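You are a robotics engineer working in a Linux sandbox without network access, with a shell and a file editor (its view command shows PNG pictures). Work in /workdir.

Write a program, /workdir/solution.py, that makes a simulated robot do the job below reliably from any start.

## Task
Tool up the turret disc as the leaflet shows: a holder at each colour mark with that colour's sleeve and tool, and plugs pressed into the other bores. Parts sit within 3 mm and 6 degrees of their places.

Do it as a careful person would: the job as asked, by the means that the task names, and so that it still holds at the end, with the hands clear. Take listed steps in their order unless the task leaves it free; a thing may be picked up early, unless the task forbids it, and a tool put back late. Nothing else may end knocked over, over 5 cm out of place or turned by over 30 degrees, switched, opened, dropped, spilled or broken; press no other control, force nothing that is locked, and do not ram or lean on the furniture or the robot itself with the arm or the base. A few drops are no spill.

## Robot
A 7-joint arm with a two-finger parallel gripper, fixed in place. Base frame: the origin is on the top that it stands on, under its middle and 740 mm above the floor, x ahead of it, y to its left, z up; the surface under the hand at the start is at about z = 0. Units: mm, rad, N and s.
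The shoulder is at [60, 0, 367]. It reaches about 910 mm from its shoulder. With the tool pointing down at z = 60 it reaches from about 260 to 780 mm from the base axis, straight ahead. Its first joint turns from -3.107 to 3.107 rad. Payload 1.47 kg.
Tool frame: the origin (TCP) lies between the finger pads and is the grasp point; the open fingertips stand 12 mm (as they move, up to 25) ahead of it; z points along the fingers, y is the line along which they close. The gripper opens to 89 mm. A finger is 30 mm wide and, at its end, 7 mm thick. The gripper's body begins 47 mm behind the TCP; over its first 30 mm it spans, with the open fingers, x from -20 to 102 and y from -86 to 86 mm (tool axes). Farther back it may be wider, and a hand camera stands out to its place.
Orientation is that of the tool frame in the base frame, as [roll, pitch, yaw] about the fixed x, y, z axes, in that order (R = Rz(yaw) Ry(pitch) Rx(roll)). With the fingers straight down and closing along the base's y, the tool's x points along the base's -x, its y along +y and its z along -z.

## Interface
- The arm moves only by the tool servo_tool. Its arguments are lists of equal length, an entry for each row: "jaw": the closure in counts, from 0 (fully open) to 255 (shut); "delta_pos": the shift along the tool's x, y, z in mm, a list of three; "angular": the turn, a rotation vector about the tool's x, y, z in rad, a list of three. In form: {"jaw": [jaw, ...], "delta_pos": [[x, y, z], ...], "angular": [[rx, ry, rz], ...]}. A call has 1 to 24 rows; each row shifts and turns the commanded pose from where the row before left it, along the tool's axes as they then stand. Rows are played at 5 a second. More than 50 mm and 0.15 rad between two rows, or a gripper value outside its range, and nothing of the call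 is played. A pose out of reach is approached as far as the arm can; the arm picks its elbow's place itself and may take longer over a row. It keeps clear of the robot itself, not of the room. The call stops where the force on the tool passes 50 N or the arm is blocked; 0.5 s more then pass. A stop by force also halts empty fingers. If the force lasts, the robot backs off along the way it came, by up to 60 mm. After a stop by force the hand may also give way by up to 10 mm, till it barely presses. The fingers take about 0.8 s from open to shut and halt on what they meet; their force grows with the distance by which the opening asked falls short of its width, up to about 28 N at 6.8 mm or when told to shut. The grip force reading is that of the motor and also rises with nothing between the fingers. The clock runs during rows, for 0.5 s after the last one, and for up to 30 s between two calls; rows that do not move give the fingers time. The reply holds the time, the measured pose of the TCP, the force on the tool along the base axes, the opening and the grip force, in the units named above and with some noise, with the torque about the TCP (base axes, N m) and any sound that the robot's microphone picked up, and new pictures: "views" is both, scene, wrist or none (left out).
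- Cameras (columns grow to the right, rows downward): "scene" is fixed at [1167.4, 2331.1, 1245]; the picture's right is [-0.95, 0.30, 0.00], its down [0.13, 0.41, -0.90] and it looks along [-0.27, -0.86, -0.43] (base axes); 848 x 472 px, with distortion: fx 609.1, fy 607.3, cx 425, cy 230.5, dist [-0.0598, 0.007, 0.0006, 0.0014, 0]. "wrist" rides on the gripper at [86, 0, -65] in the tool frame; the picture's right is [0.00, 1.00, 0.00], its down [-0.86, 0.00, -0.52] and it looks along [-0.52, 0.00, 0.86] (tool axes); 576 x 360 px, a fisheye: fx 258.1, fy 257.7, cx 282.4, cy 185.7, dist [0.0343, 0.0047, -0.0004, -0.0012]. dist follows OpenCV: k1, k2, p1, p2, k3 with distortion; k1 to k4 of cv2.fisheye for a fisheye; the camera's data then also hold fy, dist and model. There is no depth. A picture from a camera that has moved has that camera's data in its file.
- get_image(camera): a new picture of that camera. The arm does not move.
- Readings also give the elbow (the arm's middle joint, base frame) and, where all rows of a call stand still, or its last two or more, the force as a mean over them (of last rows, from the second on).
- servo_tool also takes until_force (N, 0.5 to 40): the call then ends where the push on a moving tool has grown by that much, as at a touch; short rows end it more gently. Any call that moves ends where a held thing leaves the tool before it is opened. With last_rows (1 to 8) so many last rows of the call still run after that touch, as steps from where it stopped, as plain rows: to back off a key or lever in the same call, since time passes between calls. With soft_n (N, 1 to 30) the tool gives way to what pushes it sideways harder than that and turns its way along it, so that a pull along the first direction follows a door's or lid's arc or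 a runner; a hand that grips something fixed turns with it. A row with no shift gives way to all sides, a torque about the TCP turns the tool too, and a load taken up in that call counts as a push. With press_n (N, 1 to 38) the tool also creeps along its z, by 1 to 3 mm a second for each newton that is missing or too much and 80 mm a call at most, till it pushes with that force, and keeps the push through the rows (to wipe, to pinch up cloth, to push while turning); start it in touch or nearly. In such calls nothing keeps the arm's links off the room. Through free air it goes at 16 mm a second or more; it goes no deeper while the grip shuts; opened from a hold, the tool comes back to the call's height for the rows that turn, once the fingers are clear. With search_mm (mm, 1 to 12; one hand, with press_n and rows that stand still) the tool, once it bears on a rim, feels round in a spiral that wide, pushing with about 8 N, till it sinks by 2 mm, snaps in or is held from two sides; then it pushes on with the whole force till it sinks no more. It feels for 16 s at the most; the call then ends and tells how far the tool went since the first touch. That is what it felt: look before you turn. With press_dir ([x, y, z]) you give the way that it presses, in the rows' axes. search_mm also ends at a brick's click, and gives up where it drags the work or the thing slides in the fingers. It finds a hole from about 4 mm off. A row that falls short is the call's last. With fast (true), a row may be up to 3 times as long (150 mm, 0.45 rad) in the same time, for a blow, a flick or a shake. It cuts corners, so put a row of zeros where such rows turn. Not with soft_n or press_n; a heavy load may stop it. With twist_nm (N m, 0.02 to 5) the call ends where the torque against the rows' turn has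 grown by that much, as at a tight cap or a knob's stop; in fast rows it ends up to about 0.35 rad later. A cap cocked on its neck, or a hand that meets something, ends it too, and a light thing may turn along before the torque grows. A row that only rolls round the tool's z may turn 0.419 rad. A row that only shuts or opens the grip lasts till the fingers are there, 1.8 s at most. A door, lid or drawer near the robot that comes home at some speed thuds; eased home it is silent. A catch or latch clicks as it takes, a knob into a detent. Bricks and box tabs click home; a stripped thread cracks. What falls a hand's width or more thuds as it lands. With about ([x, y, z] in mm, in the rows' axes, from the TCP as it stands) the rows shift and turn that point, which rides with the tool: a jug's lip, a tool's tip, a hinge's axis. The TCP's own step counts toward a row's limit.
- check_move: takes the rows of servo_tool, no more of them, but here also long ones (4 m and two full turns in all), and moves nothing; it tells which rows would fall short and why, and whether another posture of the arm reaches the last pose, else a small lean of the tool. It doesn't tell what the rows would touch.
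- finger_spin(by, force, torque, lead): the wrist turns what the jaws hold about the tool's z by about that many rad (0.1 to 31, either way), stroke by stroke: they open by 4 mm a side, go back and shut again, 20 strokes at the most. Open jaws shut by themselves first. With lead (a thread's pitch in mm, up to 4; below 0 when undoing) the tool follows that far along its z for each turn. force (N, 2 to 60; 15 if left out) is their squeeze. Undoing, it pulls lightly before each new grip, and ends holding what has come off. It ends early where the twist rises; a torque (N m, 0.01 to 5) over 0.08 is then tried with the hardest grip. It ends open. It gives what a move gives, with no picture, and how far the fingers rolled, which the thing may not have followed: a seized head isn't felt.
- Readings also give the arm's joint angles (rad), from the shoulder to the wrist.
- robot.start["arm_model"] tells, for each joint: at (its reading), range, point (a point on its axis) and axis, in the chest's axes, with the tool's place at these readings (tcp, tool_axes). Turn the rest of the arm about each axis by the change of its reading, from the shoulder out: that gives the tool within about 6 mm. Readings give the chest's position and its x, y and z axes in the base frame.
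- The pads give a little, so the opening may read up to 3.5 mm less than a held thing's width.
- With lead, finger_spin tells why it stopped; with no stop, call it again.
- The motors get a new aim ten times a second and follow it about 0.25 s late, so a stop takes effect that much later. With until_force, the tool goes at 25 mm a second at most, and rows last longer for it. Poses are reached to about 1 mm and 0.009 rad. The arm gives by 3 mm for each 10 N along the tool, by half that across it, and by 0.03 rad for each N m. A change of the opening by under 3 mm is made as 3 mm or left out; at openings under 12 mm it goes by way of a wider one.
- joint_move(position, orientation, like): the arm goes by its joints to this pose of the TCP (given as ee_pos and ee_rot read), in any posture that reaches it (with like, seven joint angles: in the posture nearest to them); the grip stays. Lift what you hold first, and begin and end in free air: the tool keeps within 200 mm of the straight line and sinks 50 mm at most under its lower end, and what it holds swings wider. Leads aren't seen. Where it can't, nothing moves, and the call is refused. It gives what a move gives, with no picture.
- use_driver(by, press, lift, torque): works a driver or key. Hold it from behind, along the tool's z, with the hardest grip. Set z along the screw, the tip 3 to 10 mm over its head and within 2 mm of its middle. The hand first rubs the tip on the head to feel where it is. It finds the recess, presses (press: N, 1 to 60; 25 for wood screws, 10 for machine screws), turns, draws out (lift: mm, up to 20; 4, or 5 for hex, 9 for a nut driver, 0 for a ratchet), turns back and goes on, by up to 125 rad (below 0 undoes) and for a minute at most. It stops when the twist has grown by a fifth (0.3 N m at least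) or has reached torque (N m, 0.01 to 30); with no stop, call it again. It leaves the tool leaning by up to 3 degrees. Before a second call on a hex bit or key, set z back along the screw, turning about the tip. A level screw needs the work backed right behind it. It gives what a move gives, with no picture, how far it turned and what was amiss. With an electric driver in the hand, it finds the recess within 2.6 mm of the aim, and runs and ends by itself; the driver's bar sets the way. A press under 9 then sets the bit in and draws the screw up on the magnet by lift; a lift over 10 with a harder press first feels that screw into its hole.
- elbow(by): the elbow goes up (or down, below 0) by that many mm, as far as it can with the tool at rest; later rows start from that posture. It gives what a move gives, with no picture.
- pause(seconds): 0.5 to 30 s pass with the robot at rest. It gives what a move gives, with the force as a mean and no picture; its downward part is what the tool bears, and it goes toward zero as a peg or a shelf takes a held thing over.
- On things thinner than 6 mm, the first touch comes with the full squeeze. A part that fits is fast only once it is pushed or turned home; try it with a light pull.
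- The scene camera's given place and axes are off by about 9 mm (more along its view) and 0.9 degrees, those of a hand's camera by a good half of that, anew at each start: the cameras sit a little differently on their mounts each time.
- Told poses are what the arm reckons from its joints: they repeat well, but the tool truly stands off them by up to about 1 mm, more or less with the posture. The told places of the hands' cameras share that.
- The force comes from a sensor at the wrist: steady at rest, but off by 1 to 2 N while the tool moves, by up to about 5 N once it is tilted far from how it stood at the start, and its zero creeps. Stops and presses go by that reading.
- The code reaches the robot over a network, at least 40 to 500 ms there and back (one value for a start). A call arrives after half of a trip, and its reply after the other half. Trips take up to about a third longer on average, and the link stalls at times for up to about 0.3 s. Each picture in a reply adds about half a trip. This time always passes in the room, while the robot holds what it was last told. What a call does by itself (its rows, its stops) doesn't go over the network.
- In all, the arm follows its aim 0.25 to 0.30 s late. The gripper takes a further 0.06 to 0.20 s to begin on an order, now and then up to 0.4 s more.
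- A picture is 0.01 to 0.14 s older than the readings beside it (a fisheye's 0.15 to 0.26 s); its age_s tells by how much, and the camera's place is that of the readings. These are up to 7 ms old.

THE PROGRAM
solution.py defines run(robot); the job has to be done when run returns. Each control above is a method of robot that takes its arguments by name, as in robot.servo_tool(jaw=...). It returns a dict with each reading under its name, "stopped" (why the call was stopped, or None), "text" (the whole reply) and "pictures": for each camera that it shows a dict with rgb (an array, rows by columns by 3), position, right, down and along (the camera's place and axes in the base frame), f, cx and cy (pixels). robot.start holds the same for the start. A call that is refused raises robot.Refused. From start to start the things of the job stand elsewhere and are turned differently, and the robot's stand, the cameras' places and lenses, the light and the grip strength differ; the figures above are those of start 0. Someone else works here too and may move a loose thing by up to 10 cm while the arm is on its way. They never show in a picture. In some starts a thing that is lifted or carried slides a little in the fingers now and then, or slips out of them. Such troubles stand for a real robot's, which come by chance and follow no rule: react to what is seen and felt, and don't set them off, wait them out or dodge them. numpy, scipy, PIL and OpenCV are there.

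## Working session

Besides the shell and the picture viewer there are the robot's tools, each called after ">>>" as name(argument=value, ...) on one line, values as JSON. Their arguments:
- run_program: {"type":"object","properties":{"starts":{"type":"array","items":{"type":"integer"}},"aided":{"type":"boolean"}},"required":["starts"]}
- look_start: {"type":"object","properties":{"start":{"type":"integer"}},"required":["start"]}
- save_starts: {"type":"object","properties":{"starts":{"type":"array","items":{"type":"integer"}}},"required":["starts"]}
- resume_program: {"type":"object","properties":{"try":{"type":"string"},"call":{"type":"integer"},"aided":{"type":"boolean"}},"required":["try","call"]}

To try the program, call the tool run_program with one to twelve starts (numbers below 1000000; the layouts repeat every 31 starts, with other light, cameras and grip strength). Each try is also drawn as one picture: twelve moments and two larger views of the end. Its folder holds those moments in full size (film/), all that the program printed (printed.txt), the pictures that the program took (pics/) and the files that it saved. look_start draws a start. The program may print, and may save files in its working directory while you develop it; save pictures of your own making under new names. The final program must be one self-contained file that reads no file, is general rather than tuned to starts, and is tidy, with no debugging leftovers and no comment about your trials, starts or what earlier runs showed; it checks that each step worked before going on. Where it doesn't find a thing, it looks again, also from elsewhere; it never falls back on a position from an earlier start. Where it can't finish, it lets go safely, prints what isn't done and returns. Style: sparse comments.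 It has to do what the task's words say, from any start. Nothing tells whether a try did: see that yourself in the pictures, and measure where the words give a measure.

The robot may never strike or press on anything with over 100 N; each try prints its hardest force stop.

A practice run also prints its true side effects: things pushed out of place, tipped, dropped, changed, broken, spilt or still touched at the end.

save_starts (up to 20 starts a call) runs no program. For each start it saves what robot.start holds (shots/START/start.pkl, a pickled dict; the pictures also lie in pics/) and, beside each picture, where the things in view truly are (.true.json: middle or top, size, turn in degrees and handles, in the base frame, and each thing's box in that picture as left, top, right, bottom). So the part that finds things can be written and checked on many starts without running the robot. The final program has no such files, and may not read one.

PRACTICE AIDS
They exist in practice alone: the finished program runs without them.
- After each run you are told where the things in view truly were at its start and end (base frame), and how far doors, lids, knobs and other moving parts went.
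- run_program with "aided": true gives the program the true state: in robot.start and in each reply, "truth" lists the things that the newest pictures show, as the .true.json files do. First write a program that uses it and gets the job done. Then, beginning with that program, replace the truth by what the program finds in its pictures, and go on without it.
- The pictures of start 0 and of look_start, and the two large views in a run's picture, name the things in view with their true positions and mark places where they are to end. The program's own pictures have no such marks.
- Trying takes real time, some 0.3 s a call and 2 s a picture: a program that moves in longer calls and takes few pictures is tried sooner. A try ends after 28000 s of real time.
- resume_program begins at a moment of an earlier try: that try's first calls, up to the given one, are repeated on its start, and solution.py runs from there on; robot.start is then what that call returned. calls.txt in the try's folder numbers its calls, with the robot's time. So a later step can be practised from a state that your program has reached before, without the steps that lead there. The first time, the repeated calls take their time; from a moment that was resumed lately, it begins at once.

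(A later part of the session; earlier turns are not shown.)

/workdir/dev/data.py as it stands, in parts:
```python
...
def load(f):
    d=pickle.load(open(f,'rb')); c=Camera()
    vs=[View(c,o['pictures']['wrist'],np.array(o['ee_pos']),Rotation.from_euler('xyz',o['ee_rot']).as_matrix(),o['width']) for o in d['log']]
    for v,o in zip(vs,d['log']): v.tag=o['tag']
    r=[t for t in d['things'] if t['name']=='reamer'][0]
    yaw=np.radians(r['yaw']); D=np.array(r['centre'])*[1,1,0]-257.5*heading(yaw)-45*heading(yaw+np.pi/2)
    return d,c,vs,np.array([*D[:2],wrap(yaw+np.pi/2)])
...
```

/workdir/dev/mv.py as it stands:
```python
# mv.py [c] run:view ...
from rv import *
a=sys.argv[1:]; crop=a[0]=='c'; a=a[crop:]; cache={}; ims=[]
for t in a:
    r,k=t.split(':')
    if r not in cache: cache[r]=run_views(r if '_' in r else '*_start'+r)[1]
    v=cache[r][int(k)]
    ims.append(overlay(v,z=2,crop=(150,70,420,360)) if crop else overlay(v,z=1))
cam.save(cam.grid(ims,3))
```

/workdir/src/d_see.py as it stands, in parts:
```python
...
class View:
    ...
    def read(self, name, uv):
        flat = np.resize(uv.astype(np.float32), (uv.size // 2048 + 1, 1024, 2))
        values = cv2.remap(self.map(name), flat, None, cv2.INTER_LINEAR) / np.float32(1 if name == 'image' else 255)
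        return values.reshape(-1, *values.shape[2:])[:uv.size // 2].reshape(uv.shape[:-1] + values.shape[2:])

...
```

```bash
cd /workdir/dev; cat > t3.py <<'E'
import re,glob,pickle,numpy as np,sys
np.set_printoptions(suppress=True,precision=0)
for f in sorted(glob.glob('../runs/%s*/log.txt'%sys.argv[1])):
    L=open(f).read().split('\n'); d=None
    for i,l in enumerate(L):
        if re.search(r'!! (pick|push|peek_at).* not where',l):
            if d is None: d=pickle.load(open(f.replace('log.txt','views.pkl'),'rb'))
            n=int(l.split()[0]); prev=[x for x in L[max(0,i-8):i] if 'refit' in x][-1:]
            pk=[x for x in L[:i] if ' pick ' in x and 'f[' in x][-1]
            foot=np.array([float(x) for x in re.search(r'f\[(.*?)\]',pk).group(1).split()])
            name=re.search(r'(the|a) (.*) is not',l).group(2)
            vs=[v for v in d['views'] if v['n']<=n+45]
            k=max(j for j,v in enumerate(d['views']) if v['n']<=n)
            near=[x for x in d['views'][k]['truth'] if x['name']==name]
            near=sorted(near,key=lambda x:np.linalg.norm(np.array(x['centre'])[:2]-foot[:2]))[:1]
            print(f[8:20],l[:5],l[16:],'|',prev[0][13:] if prev else '','| foot',foot,'true',[(x['centre'],x['tilt']) for x in near])
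E
python3 t3.py 021
```

```text
021_start186   73   pick the blanking plug is not where it was |  refit v21 blanking plug [-0.3 -1.   0. ] ang 0.0 0.12 | foot [454. 339.   0.] true [([454.0, 339.0, 12.0], 0)]
021_start189   80   pick the blanking plug is not where it was |  refit v27 blanking plug [ 0.2 -0.   0. ] ang 0.0 0.23 | foot [456. -75.   0.] true [([455.0, -75.0, 12.0], 0)]
021_start189  424   pick the tool holder is not where it was |  refit v114 tool holder [0.1 0.1 0. ] ang 0.0 0.00 | foot [ 742. -339.    0.] true [([772.0, -239.0, 22.0], 90)]
021_start194  298   pick the blanking plug is not where it was |  refit v80 blanking plug [ 2.1 -0.7  0. ] ang 2.9 0.00 | foot [ 584. -180.   14.] true [([595.0, -185.0, 14.0], 90)]
021_start194  341   pick the blanking plug is not where it was |  refit v96 blanking plug [0.7 0.1 0. ] ang 0.0 0.58 | foot [ 597. -186.    0.] true [([595.0, -185.0, 14.0], 90)]
021_start197   51   pick the blanking plug is not where it was |  refit v17 blanking plug [-1.6 -2.7  0. ] ang 0.0 0.38 | foot [430. 259.   0.] true [([430.0, 257.0, 12.0], 0)]
021_start197  421   pick the blanking plug is not where it was |  refit v118 blanking plug [0. 0. 0.] ang 0.0 0.00 | foot [328. 361.   0.] true [([405.0, 384.0, 12.0], 0)]
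021_start197  852   pick the tool holder is not where it was |  refit v239 tool holder [0.2 0.7 0. ] ang 0.3 0.24 | foot [471.  95.  88.] true [([470.0, 130.0, 88.0], 90)]
021_start197 1407   pick the tool holder is not where it was |  refit v430 tool holder [0.1 0.6 0. ] ang 0.3 0.22 | foot [472.  95.  88.] true [([470.0, 130.0, 88.0], 90)]
021_start197 1547   pick the tool holder is not where it was |  refit v479 tool holder [-0.1  0.8  0. ] ang 0.2 0.22 | foot [472.  95.  88.] true [([470.0, 130.0, 88.0], 90)]
021_start201   63   pick the blanking plug is not where it was |  refit v22 blanking plug [0. 0. 0.] ang 0.0 -0.00 | foot [425. -51.   0.] true [([484.0, -23.0, 12.0], 0)]
021_start201  124   pick the blanking plug is not where it was |  refit v44 blanking plug [0.  0.2 0. ] ang 0.0 0.35 | foot [ 600. -124.    0.] true [([600.0, -125.0, 12.0], 0)]
021_start205   53   pick the blanking plug is not where it was |  refit v18 blanking plug [-0.5  0.1  0. ] ang 0.0 0.01 | foot [ 525. -110.    0.] true [([525.0, -111.0, 12.0], 0)]
021_start205  103   pick the blanking plug is not where it was |  refit v35 blanking plug [-1.2  0.1  0. ] ang 0.0 0.02 | foot [ 525. -110.    0.] true [([525.0, -111.0, 12.0], 0)]
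021_start210  181   pick the tool holder is not where it was |  refit v43 tool holder [-0.8  0.4  0. ] ang 0.0 0.42 | foot [ 621. -306.    0.] true [([620.0, -306.0, 42.0], 0)]
021_start210  228   pick the tool holder is not where it was |  refit v60 tool holder [-0.7  0.6  0. ] ang 0.0 0.42 | foot [ 621. -307.    0.] true [([620.0, -306.0, 42.0], 0)]
021_start210  371   pick the tool holder is not where it was |  refit v107 tool holder [-0.7  1.4  0. ] ang 0.0 0.44 | foot [ 621. -307.    0.] true [([620.0, -306.0, 42.0], 0)]
021_start210  418   pick the tool holder is not where it was |  refit v124 tool holder [-1.2  1.7  0. ] ang 0.0 0.41 | foot [ 621. -307.    0.] true [([620.0, -306.0, 42.0], 0)]
```

```bash
cd /workdir; cat src/e_find.py
```

```text
# ---------------------------------------------------------------- the bench and what is fixed on it

def find_bench(views, disc):
    """The outline of the wooden top, as a convex polygon."""
    grid = ground(disc.pose, 900, 8)
    wood = (mean_likeness(views, 'wood', grid)[0] > 0.3).astype(np.uint8)
    _, labels, sizes, _ = cv2.connectedComponentsWithStats(cv2.morphologyEx(wood, cv2.MORPH_OPEN, np.ones((3, 3))))
    top = np.isin(labels, np.flatnonzero(sizes[:, cv2.CC_STAT_AREA] > 400)) & (labels > 0)
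    if not top.any():
        raise Trouble('the bench is not to be seen')
    return cv2.convexHull(grid[top][:, :2].astype(np.float32))[:, 0]


def inside(polygon, points):
    sides = np.roll(polygon, -1, 0) - polygon
    gaps = points[..., None, :2] - polygon
    return (sides[:, 0] * gaps[..., 1] - sides[:, 1] * gaps[..., 0] >= 0).all(-1)


def rectangle(centre, along, across, spacing):
    """Points on a rectangle with the given half sides, and its tangents there."""
    points, tangents = [], []
    for a, b in ((along, across), (across, -along), (-along, -across), (-across, along)):
        shares = np.linspace(-0.9, 0.9, int(2 * np.linalg.norm(a) / spacing) + 1)[:, None]
        points.append(centre + b + shares * a)
        tangents.append(np.tile(unit(a), (len(shares), 1)))
    return np.concatenate(points), np.concatenate(tangents)


def find_pale_panel(views, solids, bench, centre, along, across, yaws, step=6):
    """The pose (x, y, yaw) of a pale rectangle, whose middle and half sides are given in its own frame."""
    grid = ground(bench.mean(0), 750, step)
    on_top, layers = inside(bench, grid), {}

    def layer(z):
        z = int(round(z / 4) * 4)
        if z not in layers:
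            layers[z] = np.zeros(on_top.shape, np.float32)
            layers[z][on_top] = mean_likeness(views, 'pale', grid[on_top] + z * UP, solids)[0]
        return layers[z]

    def border(margin):
        return rectangle(centre, along + margin * unit(along), across + margin * unit(across), np.linalg.norm(across) / 2)[0]

    best = (-np.inf, None)
    for yaw in yaws:
        inner, outer = (np.mean([shifted(layer(p[2]), p / step) for p in border(margin) @ turn(yaw * UP).T], 0)
                        for margin in (-7, 9))
        score = inner - outer
        at = np.unravel_index(score.argmax(), score.shape)
        if score[at] > best[0]:
            best = (score[at], np.array([*grid[at][:2], yaw]))
    points, tangents = rectangle(centre, along, across, 10)

    def outline(view, x):
        seen = view.sees(on_bench(x, points), solids)
        return points[seen], tangents[seen]

    pose, fit = fit_edges(views, outline, on_bench, best[1], np.array([6, 6, 0.04]), (4, 3, 2, 2))
    return pose, min(best[0], fit)


def find_leaflet(views, solids, bench, disc):
    across, slope, _ = leaflet_axes(0).T
    back = np.arctan2(*(disc.pose[:2] - [60, 0])[::-1])
    return find_pale_panel(views, solids, bench, slope * LEAFLET_HEIGHT / 2, across * LEAFLET_HALF,
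                           slope * LEAFLET_HEIGHT / 2, back + np.radians(np.arange(-180, 180, 3)))


def find_rack(views, solids, bench, half):
    return find_pale_panel(views, solids, bench, RACK_TOP * UP, np.array([half[0], 0, 0]), np.array([0, half[1], 0]),
                           np.radians(np.arange(0, 180, 3)))


def back_wall(bench, disc, leaflet):
    """A solid beyond the edge of the bench that lies behind the leaflet."""
    yaw = disc.pose[2] + np.round(wrap(leaflet[2] - disc.pose[2]) / (np.pi / 2)) * np.pi / 2
    depth = (bench @ heading(yaw)[:2]).max()
    return block(*(heading(yaw) * (depth + 290))[:2], yaw, 300, 2000, 0, 700)


# ---------------------------------------------------------------- loose parts

def part_outline(part, eye):
    """The silhouettes and rims of a part that an eye sees, with their tangents."""
    kind, axis = part.kind, part.axis
    height = (eye - part.foot) @ axis
    toward = eye - part.at(height)
    distance, toward = np.linalg.norm(toward) + 1e-6, unit(toward)
    pointed = kind.group == 'tool'
    rims, pieces = [(kind.length, kind.bore, height > kind.length, False)], []
    for s0, s1, r in kind.sections:
        rims += [(s0, r - 0.4, height < s0, True), (s1, 0 if pointed else r - 0.2, height > s1, True)]
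        shown = (s1 - s0) * distance / np.hypot(distance, height)
        s = np.linspace(s0 + 2, s1 - (7 if pointed else 2), int(shown / 2.5))[:, None]
        for side in (-1, 1) if distance > 1.2 * r else ():
            spoke = r / distance * toward + side * np.sqrt(1 - (r / distance) ** 2) * np.cross(axis, toward)
            pieces.append((part.at(s) + r * spoke, np.tile(axis, (len(s), 1))))
    if pointed:
        rims += [(s, kind.radius, False, True) for s in kind.painted]
    for s, r, whole, near_half in rims:
        points, tangents = circle(part.at(s), axis, r, int(2.5 * r) + 1)
        shown = (whole | near_half & ((points - part.at(s)) @ toward > r * r / distance)) & (r > 0)
        pieces.append((points[shown], tangents[shown]))
    points, tangents = (np.concatenate(column) for column in zip(*pieces))
    shown = ~np.any([solid.hides(points, eye, 0.8) for solid in part.solids()], 0)
    return points[shown], tangents[shown]


def fit_part(part, views, solids, spread, spans, frame=np.eye(3), hinge=None):
    """The part moved onto its edges; spread tells how far it may shift along and turn about the frame's axes."""
    pivot = part.head if hinge is None else part.at(hinge)

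    def motion(x):
        R = turn(frame @ x[3:])
        return pivot - R @ pivot + frame @ x[:3], R

    def put(x, points):
        shift, R = motion(x)
        return points @ R.T + shift

    def outline(view, x):
        shift, R = motion(x)
        points, tangents = part_outline(part, (view.eye - shift) @ R)
        seen = view.sees(put(x, points), solids, 0.5)
        return points[seen], tangents[seen]

    x, score = fit_edges(views, outline, put, np.zeros(6), spread, spans)
    fitted = part.moved(*motion(x))
    fitted.score = score
    return fitted


def paint_of(part, views, solids):
    """How much more of its colour the painted stretch has than its surroundings, and in how many views it shows."""
    kind, shares = part.kind, []
    s0, s1 = kind.painted
    bodies = [rod(part.foot, part.axis, max(a, s0), min(b, s1), r) for a, b, r in kind.sections if b > s0]
    ticks = np.linspace(-1.25, 1.25, 15) * np.hypot(kind.radius, (s1 - s0) / 2)
    plane = np.stack(np.meshgrid(ticks, ticks, [0]), -1).reshape(-1, 3)
    for view in views:
        toward = unit(view.eye - part.head)
        rays = part.head + plane @ frame_about(toward).T - view.eye
        share = 1.2 * kind.radius / np.linalg.norm(part.head - view.eye)
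        seen = view.sees(view.eye + (1 - share) * rays, solids)
        painted = np.any([body.hides(view.eye + 2 * rays, view.eye, 0) for body in bodies], 0)
        if (view.eye - part.at(s0)) @ part.axis < 0 < s0:
            painted &= ~rod(part.foot, part.axis, 0, s0, kind.sections[0][2]).hides(view.eye + 2 * rays, view.eye, 0)
        if (seen & painted).sum() > 0.4 * painted.sum() and (seen & ~painted).any():
            colour = view.read(kind.colour, view.project(view.eye + rays))
            shares.append(colour[seen & painted].mean() - colour[seen & ~painted].mean())
    return (float(np.mean(shares)) if shares else 0.0), len(shares)


def colour_spots(kind, views, solids, bench, count):
    """Places where the views agree on the kind's colour, the best first."""
    radius = kind.radius
    grid = ground(bench.mean(0), 800, 5)
    on_top, spots = inside(bench, grid), []
    near = cv2.dilate(on_top.astype(np.uint8), np.ones((21, 21))) > 0
    for z in (12, 33, 57, 82) if radius > 12 else (8, 20, 33, 45, 57, 74):
        votes = np.zeros(on_top.shape, np.float32)
        votes[near] = mean_likeness(views, kind.colour, grid[near] + z * UP, doubt=0.8)[0]
        likely = votes > 0.04
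        votes[likely] = mean_likeness(views, kind.colour, grid[likely] + z * UP, solids, 0.8)[0]
        votes = cv2.GaussianBlur(votes, (0, 0), radius / 11)
        votes -= cv2.morphologyEx(votes, cv2.MORPH_OPEN, np.ones((int(radius / 4) * 2 + 5,) * 2))
        peaks = on_top & (votes == cv2.dilate(votes, np.ones((7, 7)))) & (votes > 0.05)
        spots += list(zip(votes[peaks], grid[peaks] + z * UP))
    cube = np.stack(np.meshgrid(*[np.linspace(-1.2, 1.2, 7)] * 3), -1).reshape(-1, 3)
    kernel, chosen = np.exp(-(cube ** 2).sum(1)), []
    for _, spot in sorted(spots, key=lambda s: -s[0])[:8 * count]:
        for _ in range(4):
            weights = kernel * mean_likeness(views, kind.colour, spot + radius * cube, solids)[0] ** 3
            spot = spot + radius * (weights @ cube) / (weights.sum() + 1e-6)
        apart = all(np.linalg.norm(spot - other) > radius for other in chosen)
        if apart and spot[2] > 0 and clearance(spot[None, None], solids)[0] > 0.3 * radius:
            chosen.append(spot)
    return chosen[:count]


def plausible(part, solids):
    """Whether a part rests on something and, but for its shank, stays out of other things."""
    kind, points = part.kind, part.points()
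    shank = kind.mouth_z - kind.seat_z if part.upright else -1
    core = part.at(np.linspace(max(shank, 0) + 6, kind.length - 3, 8)[:, None])
    free = np.concatenate([core, points[(points - part.foot) @ part.axis > shank]])
    return points[:, 2].min() > -5 and clearance(points[None], solids + [BENCH])[0] < 4 and clearance(free[None], solids)[0] > -5.5


def settled(part, solids):
    """An upright part at the height of what it stands on or in."""
    ring = circle(part.foot * [1, 1, 0], UP, 9, 8)[0][:, None]
    levels = [z for z in (0, 4, 10, RACK_TOP, DISC_TOP)
              if np.abs(clearance(ring + (z + 1) * UP, solids + [BENCH]) - 1).min() < 0.1]
    levels += [RACK_FLOOR] * (RACK_TOP in levels) + [part.kind.seat_z] * (DISC_TOP in levels)
    rise = min((z - part.foot[2] for z in levels), key=abs, default=0.0)
    return part.moved(rise * UP * (abs(rise) < 7), np.eye(3))


def laid_flat(part):
    """A part that lies or stands on its head on a level top, in the pose in which it rests there, or None."""
    kind = part.kind
    rise, height = (0.105, kind.sections[0][2] - 0.5) if kind.group == 'sleeve' else (0, kind.radius)
    for level in (0, RACK_TOP, DISC_TOP):
        if part.axis[2] < -0.98 and abs(part.at(kind.length)[2] - level) < 3:
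            return Part(kind, part.head * [1, 1, 0] + (level + kind.length) * UP, -UP)
        if abs(part.axis[2] - rise) * kind.length < 6 and abs(part.head[2] - level - height - rise * kind.middle) < 3 + height / 10:
            axis = unit(unit(part.axis * [1, 1, 0]) + rise * UP)
            return Part(kind, (part.head - kind.middle * axis) * [1, 1, 0] + (level + height) * UP, axis)
    return None


def judged(part, views, solids):
    """The part with a score that also reckons with its colour and its footing."""
    paint = paint_of(part, views, solids)[0]
    coloured = 1.0 if part.kind.group == 'tool' else ramp(paint, 0.08, 0.3)
    return Part(part.kind, part.foot, part.axis, (part.score + 0.25 * paint) * coloured * plausible(part, solids))


def stands_out(part, views, solids):
    """Whether views from aside show the upper end of a tool, which an empty bore resembles from above."""
    if part.kind.group != 'tool':
        return True
    aside = [view for view in views if unit(view.eye - part.head)[2] < 0.95]
    stub = rod(part.foot, part.axis, 0, part.kind.painted[0] + 6, part.kind.radius + 2)
    return fit_part(part, aside, solids + [stub], [0.6, 0.6, 0, 0.01, 0.01, 0], (3, 2)).score > 0.33


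def in_sight(spot, eye, solids):
    points = circle(spot, UP, 12, 12)[0]
    hidden = np.any([solid.hides(points, eye, 0) for solid in solids], 0)
    return hidden.mean() < 0.3


def nearest_views(spot, views, solids, count=7):
    return sorted((v for v in views if v.sees(spot[None], solids)[0]), key=lambda v: np.linalg.norm(v.eye - spot))[:count]


def refit(part, views, solids):
    """A part that should be within a few millimetres of where it was."""
    flat = laid_flat(part)
    spread = [0, 0, 0, 0] if part.upright else [0, 0, 0, 0.12] if flat else [0.7, 0.03, 0.03, 0.12]
    return judged(fit_part(flat or part, views, solids, [2.5, 2.5, *spread], (7, 5, 3, 2, 2)), views, solids)


def upright_at(kind, spot, views, solids):
    fits = []
    for rise in (0, -8, 6):
        part = fit_part(Part(kind, spot + (rise - kind.middle) * UP), views, solids, [5, 5, 5, 0, 0, 0], (6, 4, 3, 2))
        fits.append(judged(fit_part(settled(part, solids), views, solids, [2, 2, 0, 0, 0, 0], (2, 2)), views, solids))
    return max(fits, key=lambda part: part.score)


def best_fits(guesses, views, solids, count, sway, spans):
    fits = [fit_part(guess, views, solids, [4, 4, 3, sway, sway, sway], spans) for guess in guesses]
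    fits = sorted(fits, key=lambda part: -part.score)[:60]
    return sorted((judged(fit, views[:5], solids) for fit in fits), key=lambda part: -part.score)[:count]


def toppled_at(kind, spot, views, solids):
    """The best fit of a part that lies, leans or stands on its head."""
    step = 9 if kind.group == 'tool' else 16
    axes = [np.cos(rise) * heading(yaw) + np.sin(rise) * UP for rise in np.radians(step * np.arange(-80 // step + 1, 80 // step + 1))
            for yaw in np.arange(0, 2 * np.pi, np.radians(step) / np.cos(rise))] + [-UP]
    parts = [Part(kind, spot - kind.middle * axis, axis) for axis in axes]
    gaps = clearance(np.array([part.points() for part in parts]), solids + [BENCH])
    parts = [part.moved(-0.7 * gap * UP, np.eye(3)) for part, gap in zip(parts, gaps) if abs(gap) < 0.6 * kind.radius + 4]
    parts = best_fits(best_fits(parts, views[:4], solids, 16, 0.05, (5,)), views, solids, 5, 0.1, (5, 3))
    if parts and kind.group == 'tool':
        slid = [Part(kind, parts[0].at(s) - kind.middle * way, way) for way in (parts[0].axis, -parts[0].axis)
                for s in np.arange(-20, kind.length + 20, 5)]
        parts += best_fits(slid, views, solids, 3, 0.03, (5, 3))
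    parts = best_fits(parts, views, solids, 1, 0.1, (3, 2, 2))
    if parts and laid_flat(parts[0]):
        return refit(parts[0], views, solids)
    return parts[0] if parts else Part(kind, spot)


def part_at(kind, spot, views, solids):
    """The best fit of a part whose colour is at the spot."""
    views = nearest_views(spot, views, solids)
    upright = upright_at(kind, spot, views, solids)
    if upright.score > max(kind.sure, 0.72):
        return upright
    toppled = toppled_at(kind, spot, views, solids)
    return toppled if toppled.score > upright.score + (0.2 if toppled.upright else 0.04) else upright


def find_parts(kind, count, views, solids, bench):
    found = []
    for spot in colour_spots(kind, views, solids, bench, count + 8):
        others = solids + solids_of(found)
        if sum(part.score > 0.65 for part in found) < count and clearance(spot[None, None], others)[0] > 0.3 * kind.radius:
            part = part_at(kind, spot, views, others)
            if part.score > 0.2:
                found.append(part)
    return sorted(found, key=lambda part: -part.score)[:count]


def find_racked_tools(kinds, rack, views, solids):
    """The tools that stand in the rack, whichever way round that is."""
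    choices = []
    for yaw in (rack[2], rack[2] + np.pi):
        guesses = [Part(kind, on_bench([*rack[:2], yaw], np.array([*TOOL_HOLES[kind.name], RACK_FLOOR]))) for kind in kinds]
        choices.append([])
        for guess in guesses:
            others = solids + solids_of(guesses, guess)
            near = nearest_views(guess.head, views, others)
            tool = refit(guess, near, others)
            if tool.score > 0.4 and stands_out(tool, near, others):
                choices[-1].append(tool)
    return max(choices, key=lambda tools: sum(tool.score for tool in tools))


# ---------------------------------------------------------------- close work

def held_in_view(view, held):
    """A held part, in the tool frame, as a view shows it. It can only have slid down or turned between the pads."""
    hinge = np.clip((15 * UP - held.foot) @ held.axis, *held.kind.grip)
    down = unit(-UP @ view.rotation * [1, 0, 1])
    frame = view.rotation @ np.column_stack([np.cross([0, 1, 0], down), [0, 1, 0], down])

    def fit(guess, slide, tilt, spans):
        spread = [0.25, 0.4, slide, 0.004, tilt, 0.004]
        part = fit_part(guess.moved(view.position, view.rotation), [view], (), spread, spans, frame, hinge)
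        part.score += 0.25 * paint_of(part, [view], ())[0] - 0.4 * angle_between(part.axis, view.rotation @ held.axis)
        return in_tool(part, view.position, view.rotation)

    best = fit(held, 1.2, 0.012, (5, 3, 2, 2))
    if best.score < 0.8:
        pivot, tilts = held.at(hinge), turn(np.outer([-0.3, -0.15, -0.06, 0, 0.06, 0.15, 0.3], [0, 1, 0]))
        guesses = [held.moved(pivot - R @ pivot + s * down, R) for s in (-3, 0, 3, 6, 10, 14, 18, 23) for R in tilts]
        guesses = sorted((fit(guess, 2, 0.03, (6, 4)) for guess in guesses), key=lambda part: -part.score)
        slid = max((fit(guess, 2, 0.03, (3, 2, 2)) for guess in guesses[:5]), key=lambda part: part.score)
        if slid.score > best.score + 0.1:
            best = slid
    return best


def find_lodged(seat, views, solids):
    """The part that stands in a bore, home or not, or None."""
    kind = seat.kind
    fits = [fit_part(seat.moved(rise * UP, np.eye(3)), views, solids, [0.4, 0.4, 3, 0.01, 0.01, 0], (5, 3, 2))
            for rise in np.arange(0, kind.mouth_z - kind.seat_z - 4, 6)]
    fits = [judged(fit, views, solids) for fit in fits]
    best = max(fits, key=lambda fit: fit.score + 0.08 * (fit is fits[0]))
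    centred = np.hypot(*(best.head - seat.head)[:2]) < 3
    return best if best.score > 0.3 and centred and stands_out(best, views, solids) else None


def drift_in_view(view, disc, seated, solids, spot):
    """How far from its reckoned place a spot on the disc appears, going by the rims and the seated parts."""
    taken = {bore for _, bore in seated}
    rims, tangents = disc.outline([k for k in range(8) if k not in taken])
    pieces = [(on_bench(disc.pose, rims), tangents @ turn(disc.pose[2] * UP).T)]
    pieces += [part_outline(part, view.eye) for part in seated.values()]
    points, tangents = (np.concatenate(column) for column in zip(*pieces))
    seen = view.sees(points, solids)
    x, score = fit_edges([view], lambda *_: (points[seen] - spot, tangents[seen]), lambda x, p: spot + on_bench(x, p),
                         np.zeros(4), [1.5, 1.5, 0.006, 0.8], (5, 3, 2, 2))
    return x[[0, 1, 3]] * (score > 0.3)
```

```bash
cd /workdir/dev; python3 mv.py 021_start186:21 021_start189:27 021_start197:17 021_start201:44 021_start205:18 021_start210:43
```

```text
(no output)
```

View /workdir/dev/v.png

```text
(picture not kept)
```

```bash
cd /workdir; cat src/d_see.py
```

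```text
# ---------------------------------------------------------------- pictures

def ramp(value, zero, one):
    return np.clip((value - zero) / (one - zero), 0, 1)


class Camera:
    """What the pictures of the hand's camera share: the error of its mount and its colour cast."""

    def __init__(self):
        self.mount, self.gain = np.zeros(6), np.ones(3, np.float32)

    def balance(self, views):
        """Scales the colours so that the wooden top has a standard shade."""
        rgb = np.concatenate([view.smoothed()[:240:3, 90:490:3].reshape(-1, 3) for view in views])
        red, blue = np.log(rgb[:, 0] / rgb[:, 1]), np.log(rgb[:, 2] / rgb[:, 1])
        wood = (red > 0.02) & (red < 0.36) & (red - blue > 0.24) & (red - blue < 0.75) & (rgb[:, 1] > 25)
        if wood.sum() > 500:
            self.gain = (np.exp([0.17, 0, -0.3]) / np.median(rgb[wood], 0)).astype(np.float32)
        for view in views:
            view.maps.clear()


class View:
    def __init__(self, camera, picture, position, rotation, width):
        self.camera, self.lens, self.maps = camera, picture, {}
        self.position, self.rotation, self.width = position, rotation, width
        self.told = np.array([picture['right'], picture['down'], picture['along']], float)

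    @property
    def eye(self):
        return self.lens['position'] + self.camera.mount[:3] @ self.told

    def project(self, points):
        q = (points - self.eye) @ self.told.T @ turn(self.camera.mount[3:])
        r = np.hypot(q[..., 0], q[..., 1]) + 1e-9
        t = np.arctan2(r, q[..., 2])
        bent = np.where(t < 1.4, t * np.polyval([*self.lens['dist'][3::-1], 1], t * t), 4) / r
        return q[..., :2] * bent[..., None] * [self.lens['f'], self.lens['fy']] + [self.lens['cx'], self.lens['cy']]

    def smoothed(self):
        return cv2.GaussianBlur(self.lens['rgb'].astype(np.float32), (0, 0), 0.6) + 2

    def map(self, name):
        if name not in self.maps:
            if name == 'image':
                self.maps[name] = self.smoothed() * self.camera.gain
            else:
                shares = self.open_field() if name == 'open' else likeness(self.map('image'), name)
                self.maps[name] = np.round(255 * shares).astype(np.uint8)
        return self.maps[name]

    def open_field(self):
        rows, columns = np.indices(self.lens['rgb'].shape[:2])
        inside = (np.hypot(columns - self.lens['cx'], rows - self.lens['cy']) < 1.09 * self.lens['f']).astype(np.uint8)
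        for piece in hand_pieces(self.width)[:FINGER_PIECES + 2]:
            uv = self.project(surface_points(piece, 12) @ self.rotation.T + self.position)
            cv2.fillConvexPoly(inside, cv2.convexHull(uv.round().astype(np.int32)), 0)
        return cv2.erode(inside, np.ones((7, 7), np.uint8), borderValue=0)

    def read(self, name, uv):
        flat = np.resize(uv.astype(np.float32), (uv.size // 2048 + 1, 1024, 2))
        values = cv2.remap(self.map(name), flat, None, cv2.INTER_LINEAR) / np.float32(1 if name == 'image' else 255)
        return values.reshape(-1, *values.shape[2:])[:uv.size // 2].reshape(uv.shape[:-1] + values.shape[2:])

    def sees(self, points, solids=(), inset=1.5):
        seen = self.read('open', self.project(points)) > 0.5
        for solid in solids:
            seen[seen] = ~solid.hides(points[seen], self.eye, inset)
        return seen

    def edges(self, points, tangents, span):
        """For points on an outline: the likeliest edge across it, the direction across, and the edge's weight."""
        uv = self.project(points)
        along = unit(self.project(points + 0.2 * tangents) - uv)
        across = along[:, ::-1] * [1, -1]
        s = np.arange(-span - 1.5, span + 1.6, 0.5)
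        line = uv[:, None] + s[:, None] * across[:, None]
        profile = np.mean([self.read('image', line + k * along[:, None]) for k in (-1, 0, 1)], 0)
        step = profile[:, 2:] - profile[:, :-2]
        slope = np.linalg.norm(step, axis=2) / np.sqrt(profile[:, 1:-1].mean(2) + 0.2)
        before, peak, after, s = slope[:, :-2], slope[:, 1:-1], slope[:, 2:], s[2:-2]
        merit = np.where((peak >= before) & (peak > after), np.sqrt(peak) * np.exp(-0.5 * (s / span) ** 2), 0)
        pick = np.arange(len(uv)), merit.argmax(1)
        offset = s[pick[1]] + 0.25 * (after - before)[pick] / np.maximum((2 * peak - before - after)[pick], 1e-6)
        weight = ramp(peak[pick], 0.035, 0.13) * (merit[pick] > 0)
        return uv + np.clip(offset, -span, span)[:, None] * across, across, weight


def likeness(image, name):
    """How well each pixel has a named colour, from 0 to 1."""
    red, green, blue = np.moveaxis(np.log(cv2.GaussianBlur(image, (0, 0), 0.7) + 0.03), 2, 0)
    warm, light = red - blue, (red + green + blue) / 3
    if name == 'red':
        return ramp(red - np.maximum(green, blue), 0.36, 0.6) * ramp(red, -1.1, -0.7)
    if name == 'green':
        return ramp(green - np.maximum(red, blue), 0.06, 0.22) * ramp(green, -1.6, -1.2)
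    if name == 'blue':
        return ramp(blue - np.maximum(red, green), 0.18, 0.4) * ramp(blue, -1.4, -1.0)
    if name == 'yellow':
        return ramp(green - blue, 0.48, 0.72) * ramp(red - green, 0.42, 0.3) * ramp(green, -1.0, -0.6)
    if name == 'wood':
        return ramp(np.abs(warm - 0.47), 0.22, 0.13) * ramp(np.abs(red - green - 0.17), 0.13, 0.07) * ramp(green, -1.4, -1)
    if name == 'pale':
        return ramp(np.abs(warm - 0.1), 0.22, 0.12) * ramp(light, -0.5, -0.2)
    if name == 'white':
        return ramp(np.abs(warm - 0.02), 0.1, 0.055) * ramp(light, -1.0, 0)
    return np.maximum(ramp(light, -0.8, -1.1), ramp(warm, 0.1, 0) * ramp(light, 0.1, -0.2)) * ramp(np.abs(red - green), 0.25, 0.15)


def mean_likeness(views, name, points, solids=(), doubt=0.5):
    """The mean likeness at points over the views that see them, held back where those are few."""
    total, count = np.zeros(points.shape[:-1]), np.zeros(points.shape[:-1])
    for view in views:
        seen = view.sees(points, solids)
        total[seen] += view.read(name, view.project(points[seen]))
        count += seen
    return total / (count + doubt), count


def circle(centre, axis, radius, n=28):
    spokes = heading(np.arange(n) * 2 * np.pi / n) @ frame_about(axis).T
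    return centre + radius * spokes, np.cross(axis, spokes)


def fit_edges(views, outline, put, guess, spread, spans):
    """Fits parameters so that outlines fall on edges in the views, and tells how well they do.

    outline(view, x) gives points and tangents in a model's frame, put(x, points) places those in the base frame.
    """
    x, spread = np.array(guess, float), np.maximum(spread, 1e-5)
    for span in spans:
        found = []
        for view in views:
            points, tangents = outline(view, x)
            if len(points):
                placed_points = put(x, points)
                found.append((view, points, *view.edges(placed_points, put(x, points + tangents) - placed_points, span)))
        if not found:
            return x, 0.0

        def misfit(x):
            return np.concatenate([((view.project(put(x, points)) - uv) * across).sum(1)
                                   for view, points, uv, across, _ in found])

        weight, error = np.concatenate([entry[-1] for entry in found]), misfit(x)
        J = np.column_stack([(misfit(x + 0.01 * d) - error) / 0.01 if d.max() > 1e-5 else 0 * error for d in np.diag(spread)])
        move, prior = np.zeros(len(x)), (x - guess) / spread
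        for scale in (span, 0.5 * span, 0.3 * span, 0.25 * span):
            w = weight / (1 + ((error + J @ move) / scale) ** 2) ** 2
            move = -np.linalg.solve(J.T @ (w[:, None] * J) + np.eye(len(x)), J.T @ (w * error) + prior)
        x += move * spread
    return x, float(np.sum(weight * np.exp(-0.5 * (misfit(x) / 0.8) ** 2)) / (len(weight) + 5))


# ---------------------------------------------------------------- the disc

@dataclass
class Disc:
    pose: np.ndarray    # x, y and the direction of bore 0
    marks: dict         # colour: number of its bore

    def spot(self, number, radius=BORE_CIRCLE, z=DISC_TOP):
        return np.array([*self.pose[:2], z]) + radius * heading(self.pose[2] - number * np.pi / 4)

    def outline(self, bores=range(8)):
        """The rims of the bores and marks, in the disc's own frame."""
        own = Disc(np.zeros(3), self.marks)
        rims = [circle(own.spot(k), UP, 11.0) for k in bores]
        rims += [circle(own.spot(k, MARK_CIRCLE), UP, 7.5) for k in self.marks.values()]
        return [np.concatenate(part) for part in zip(*rims)]


def on_bench(pose, points):
    """Places points by a pose of x, y, yaw and, if given, rise."""
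    return points @ turn(pose[2] * UP).T + [pose[0], pose[1], np.sum(pose[3:])]


def ground(centre, half, step, z=0.0):
    ticks = np.arange(-half, half + step / 2, step)
    x, y = np.meshgrid(centre[0] + ticks, centre[1] + ticks)
    return np.stack([x, y, np.full_like(x, z)], -1)


def shifted(image, steps):
    return cv2.warpAffine(image, np.float32([[1, 0, -steps[0]], [0, 1, -steps[1]]]), image.shape[::-1])


def find_disc(view, step=2.5):
    """Looks for a ring of eight dark bores with the four colour marks inside it."""
    def spots(image, radius):
        return cv2.GaussianBlur(image, (0, 0), 0.5 * radius / step) - cv2.GaussianBlur(image, (0, 0), 1.3 * radius / step)

    grid = ground(view.eye, 450, step, DISC_TOP)
    uv, seen = view.project(grid), view.sees(grid)
    light = np.log(view.read('image', uv).mean(2) + 0.2)
    dark = np.clip(-4 * spots(light, 11), -1, 1) * seen
    paints = {name: 3 * spots(view.read(name, uv), 7.5) * seen for name in ('red', 'green', 'blue')}
    paints['white'] = 4 * spots(light, 7.5) * seen
    best = (0, None)
    for yaw in np.radians(np.arange(0, 45, 3)):
        angles = yaw - np.arange(8) * np.pi / 4
        spokes = heading(angles) / step
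        marks = {name: np.array([shifted(paint, MARK_CIRCLE * a) for a in spokes]) for name, paint in paints.items()}
        score = np.mean([shifted(dark, BORE_CIRCLE * a) for a in spokes], 0).clip(0)
        score *= np.mean([mark.max(0).clip(0, 0.8) for mark in marks.values()], 0)
        at = np.unravel_index(score.argmax(), score.shape)
        numbers = {name: int(mark[:, at[0], at[1]].argmax()) for name, mark in marks.items()}
        if score[at] > best[0] and len(set(numbers.values())) == 4:
            first = numbers['red']
            best = (score[at], Disc(np.array([*grid[at][:2], angles[first]]), {c: (k - first) % 8 for c, k in numbers.items()}))
    return best


def disc_in_view(view, disc):
    """The disc's x, y, yaw and rise as one view shows them, and how well it fits."""
    points, tangents = disc.outline()

    def outline(view, x):
        seen = view.sees(on_bench(x, points))
        return points[seen], tangents[seen]

    return fit_edges([view], outline, on_bench, np.r_[disc.pose, 0], np.array([4, 4, 0.05, 10]), (5, 4, 3, 2))


def sightings_in(views):
    """For each view that shows the disc: the view, a score, the disc and the pixels of some of its points."""
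    sightings = []
    for view in views:
        score, disc = find_disc(view)
        if score > 0.4:
            pose, fit = disc_in_view(view, disc)
            if fit > 0.35:
                sightings.append((view, score, disc, view.project(on_bench(pose, disc.outline()[0][::14]))))
    return sightings


def calibrate(camera, sightings):
    """Finds the disc, and with it the true place of the camera on the hand."""
    if not sightings:
        raise Trouble('the disc is not to be seen')
    disc = max(sightings, key=lambda s: s[1])[2]
    sightings = [s for s in sightings if s[2].marks == disc.marks]
    points, tangents = disc.outline()
    spread = np.array([30, 30, 0.1, 5, 5, 7, 0.008, 0.008, 0.008])

    def put(x, points):
        camera.mount = x[3:]
        return on_bench(x[:3], points)

    def outline(view, x):
        seen = view.sees(put(x, points))
        return points[seen], tangents[seen]

    def misfit(x):
        at = put(x, points[::14])
        return np.concatenate([(view.project(at) - uv).ravel() for view, _, _, uv in sightings] + [x[3:] / spread[3:]])

    rough = least_squares(misfit, np.r_[disc.pose, camera.mount], x_scale=spread, loss='soft_l1').x
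    x, _ = fit_edges([s[0] for s in sightings], outline, put, rough, spread / 4, (3, 2, 2))
    camera.mount = x[3:]
    return Disc(x[:3], disc.marks)
```

```bash
cd /workdir/dev; sed -n 240,378p ../runs/021_start197/log.txt | grep -v "refused\|swing off\|^  *\(held\|put \)" | cut -c1-175 | head -90; python3 mv.py 021_start197:239 021_start197:430 021_start197:479
```

```text
 810 1616.0   refit v230 tool holder [-0.1 -0.3  0. ] ang 0.0 0.55
 817 1627.6   held v231 dfoot [-0.9  0.2  1. ] dhead [-0.1  0.2  1. ] ang -0.8 0.60 w 43.6 0s
 817 1627.6   drift v231 [ 0.1 -0.   0.1]
 819 1631.4   held v232 dfoot [0.6 0.  0.6] dhead [0.1 0.  0.6] ang 0.5 0.60 w 43.6 0s
 819 1631.4   drift v232 [ 0.2 -0.1 -0.2]
 823 1638.2   inserted foot [ 0.5 -0.4 -1.6] F [-1.6  0.1 -0.4]
 826 1643.5   drift v233 [-0.  -0.1  0.2]
 826 1643.5   seen proud -0.9 v233 0.6
 826 1643.5 fit done 51s
 826 1643.5 == STEP tool holder 4
 826 1643.5 pick  tool holder f[653.1 153.    6. ] a[0. 0. 1.] s0.65 
        pick yaw 15 tz [ 0.  0. -1.] w 58 lift 26 c 0.3 q [ 0.3  0.8 -0.   1.6 -0.   0.7 -0. ] out [0. 0. 1.] away [0. 0. 1.] 
 830 1648.9   refit v234 tool holder [0.8 0.2 0. ] ang 0.0 0.68
 833 1653.3   refit v235 tool holder [-0.1 -0.1  0. ] ang 0.0 0.60
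 840 1664.1   held v236 dfoot [ 0.4 -1.1  0.8] dhead [ 0.1 -1.1  0.8] ang 0.3 0.67 w 44.0 0s
 840 1664.1   drift v236 [ 0.1  0.1 -0.2]
 842 1668.2   held v237 dfoot [ 0.5 -0.4 -0. ] dhead [ 0.  -0.4 -0. ] ang 0.5 0.64 w 44.0 0s
 842 1668.2   drift v237 [0.1 0.4 0.2]
 844 1673.6     stop: stopped in row 18: the force on the tool changed by as much as was asked; the commanded pose now lies on the r [] [385.  110.6 101. ] F [-0.2  0.6 -2.8] 
 844 1673.6   inserted foot [ 0.3  0.1 -0.8] F [-0.2  0.6 -2.8]
 847 1678.7   drift v238 [ 0.1 -0.   0. ]
 847 1678.7   seen proud -2.4 v238 0.7
 847 1678.7 fit done 54s
 847 1678.7 == STEP tool holder 6
 847 1678.7 pick  tool holder f[471.4  95.1  88. ] a[-0.039  0.999  0.   ] s0.57 
        pick yaw 2 tz [ 0. -1.  0.] w 51 lift 6 c 2.8 q [ 1.   1.3 -0.2  1.3 -0.7  1.9  2.4] out [0.2 0.  1. ] away [0.8 0.  0.5] 
 852 1688.3   refit v239 tool holder [0.2 0.7 0. ] ang 0.3 0.24
 852 1688.3   !! pick the tool holder is not where it was
 852 1688.3   !! fit the tool holder is not where it was
 852 1688.3 SURVEY
 891 1746.5 review 7
 891 1746.5   refit v253 tool holder [-3.9  0.5 -3.3] ang 7.0 0.25
 891 1746.5 loose 70s 8/8 views 15 v254 
        tool holder f[471.3  94.9  88. ] a[-0.037  0.999  0.   ] s0.63 err [-0.   0.9  0. ] tilt 90/90
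 905 1802.9 loose 73s 8/8 views 20 v259 
        core drill f[ 209.  -232.1    6. ] a[0. 0. 1.] s0.61 err [-0.   1.9  0. ] tilt 0/0 
        tool holder f[471.3  95.1  88. ] a[-0.038  0.999  0.   ] s0.57 err [-0.   1.1  0. ] tilt 90/90
 985 1948.0   SEARCH 27
 985 1948.0 loose 74s 8/8 views 47 v286 
        core drill f[ 208.5 -232.5    6. ] a[0. 0. 1.] s0.59 err [-0.5  1.5  0. ] tilt 0/0 
        tool holder f[-10.6 168.5  72.6] a[ 0.469  0.018 -0.883] s0.67 NO TRUTH
 985 1948.0 loose 72s 8/8 views 47 v286 
        core drill f[ 208.5 -232.5    6. ] a[0. 0. 1.] s0.59 err [-0.5  1.5  0. ] tilt 0/0 
        tool holder f[-10.6 168.5  72.6] a[ 0.469  0.018 -0.883] s0.67 NO TRUTH
 985 1948.0 SURVEY
1023 2035.0 review 7
1023 2035.0 loose 76s 8/8 views 15 v301 
        core drill f[ 208.9 -232.2    6. ] a[0. 0. 1.] s0.60 err [-0.1  1.8  0. ] tilt 0/0 
        tool holder f[471.4  94.9  88. ] a[-0.037  0.999  0.   ] s0.63 err [0.  0.9 0. ] tilt 90/90
1037 2091.2 loose 80s 8/8 views 20 v306 
        core drill f[ 209.3 -232.2    6. ] a[0. 0. 1.] s0.60 err [0.3 1.8 0. ] tilt 0/0 
        tool holder f[471.6  95.   88. ] a[-0.04   0.999  0.   ] s0.58 err [0.1 1.  0. ] tilt 90/90
1130 2259.8   SEARCH 29
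1130 2259.8 loose 78s 8/8 views 49 v335 
        core drill f[ 208.5 -232.6    6. ] a[0. 0. 1.] s0.60 err [-0.5  1.4  0. ] tilt 0/0 
        tool holder f[-12.7 160.1  69.9] a[ 0.499  0.079 -0.863] s0.67 NO TRUTH
1130 2259.8 loose 93s 8/8 views 49 v335 
        core drill f[ 208.5 -232.6    6. ] a[0. 0. 1.] s0.60 err [-0.5  1.4  0. ] tilt 0/0 
        tool holder f[-12.7 160.1  69.9] a[ 0.499  0.079 -0.863] s0.67 NO TRUTH
1130 2259.8 SURVEY
1168 2351.9 review 7
1168 2351.9 loose 38s 8/8 views 15 v350 
        core drill f[ 208.5 -232.2    6. ] a[0. 0. 1.] s0.60 err [-0.5  1.8  0. ] tilt 0/0 
        tool holder f[471.3  95.   88. ] a[-0.036  0.999  0.   ] s0.63 err [-0.   0.9  0. ] tilt 90/90
1182 2408.3 loose 106s 8/8 views 20 v355 
        core drill f[ 209.  -232.2    6. ] a[0. 0. 1.] s0.59 err [0.  1.8 0. ] tilt 0/0 
        tool holder f[471.5  95.   88. ] a[-0.039  0.999  0.   ] s0.57 err [0.1 1.  0. ] tilt 90/90
1268 2564.1   SEARCH 28
1268 2564.1 loose 94s 8/8 views 48 v383 
        core drill f[ 209.  -232.6    6. ] a[0. 0. 1.] s0.56 err [-0.   1.4  0. ] tilt 0/0 
        tool holder f[ -3.3 146.8  71.2] a[ 0.497  0.075 -0.864] s0.69 NO TRUTH
1268 2564.1 loose 77s 8/8 views 48 v383 
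        core drill f[ 209.  -232.6    6. ] a[0. 0. 1.] s0.56 err [-0.   1.4  0. ] tilt 0/0 
        tool holder f[ -3.3 146.8  71.2] a[ 0.497  0.075 -0.864] s0.69 NO TRUTH
1268 2564.1 SURVEY
1306 2653.6 review 7
1306 2653.6 loose 38s 8/8 views 15 v398 
        core drill f[ 208.8 -232.     6. ] a[0. 0. 1.] s0.61 err [-0.2  2.   0. ] tilt 0/0 
        tool holder f[471.4  95.1  88. ] a[-0.037  0.999  0.   ] s0.63 err [0.  1.1 0. ] tilt 90/90
1320 2709.7 loose 49s 8/8 views 20 v403 
        core drill f[ 209.3 -231.9    6. ] a[0. 0. 1.] s0.60 err [0.3 2.1 0. ] tilt 0/0 
        tool holder f[471.5  95.2  88. ] a[-0.038  0.999  0.   ] s0.58 err [0.1 1.2 0. ] tilt 90/90
1402 2858.6   SEARCH 26
1402 2858.6 loose 66s 8/8 views 46 v429 
        tool holder f[471.6  95.2  88. ] a[-0.042  0.999  0.   ] s0.56 err [0.1 1.2 0. ] tilt 90/90
1402 2858.6 == STEP tool holder 6
1402 2858.6 pick  tool holder f[471.6  95.2  88. ] a[-0.042  0.999  0.   ] s0.56 
        pick yaw 2 tz [ 0. -1.  0.] w 51 lift 6 c 2.8 q [ 1.   1.3 -0.2  1.3 -0.7  1.9  2.4] out [0.2 0.  1. ] away [0.8 0.  0.5] 
1407 2896.9   refit v430 tool holder [0.1 0.6 0. ] ang 0.3 0.22
1407 2896.9   !! pick the tool holder is not where it was
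```

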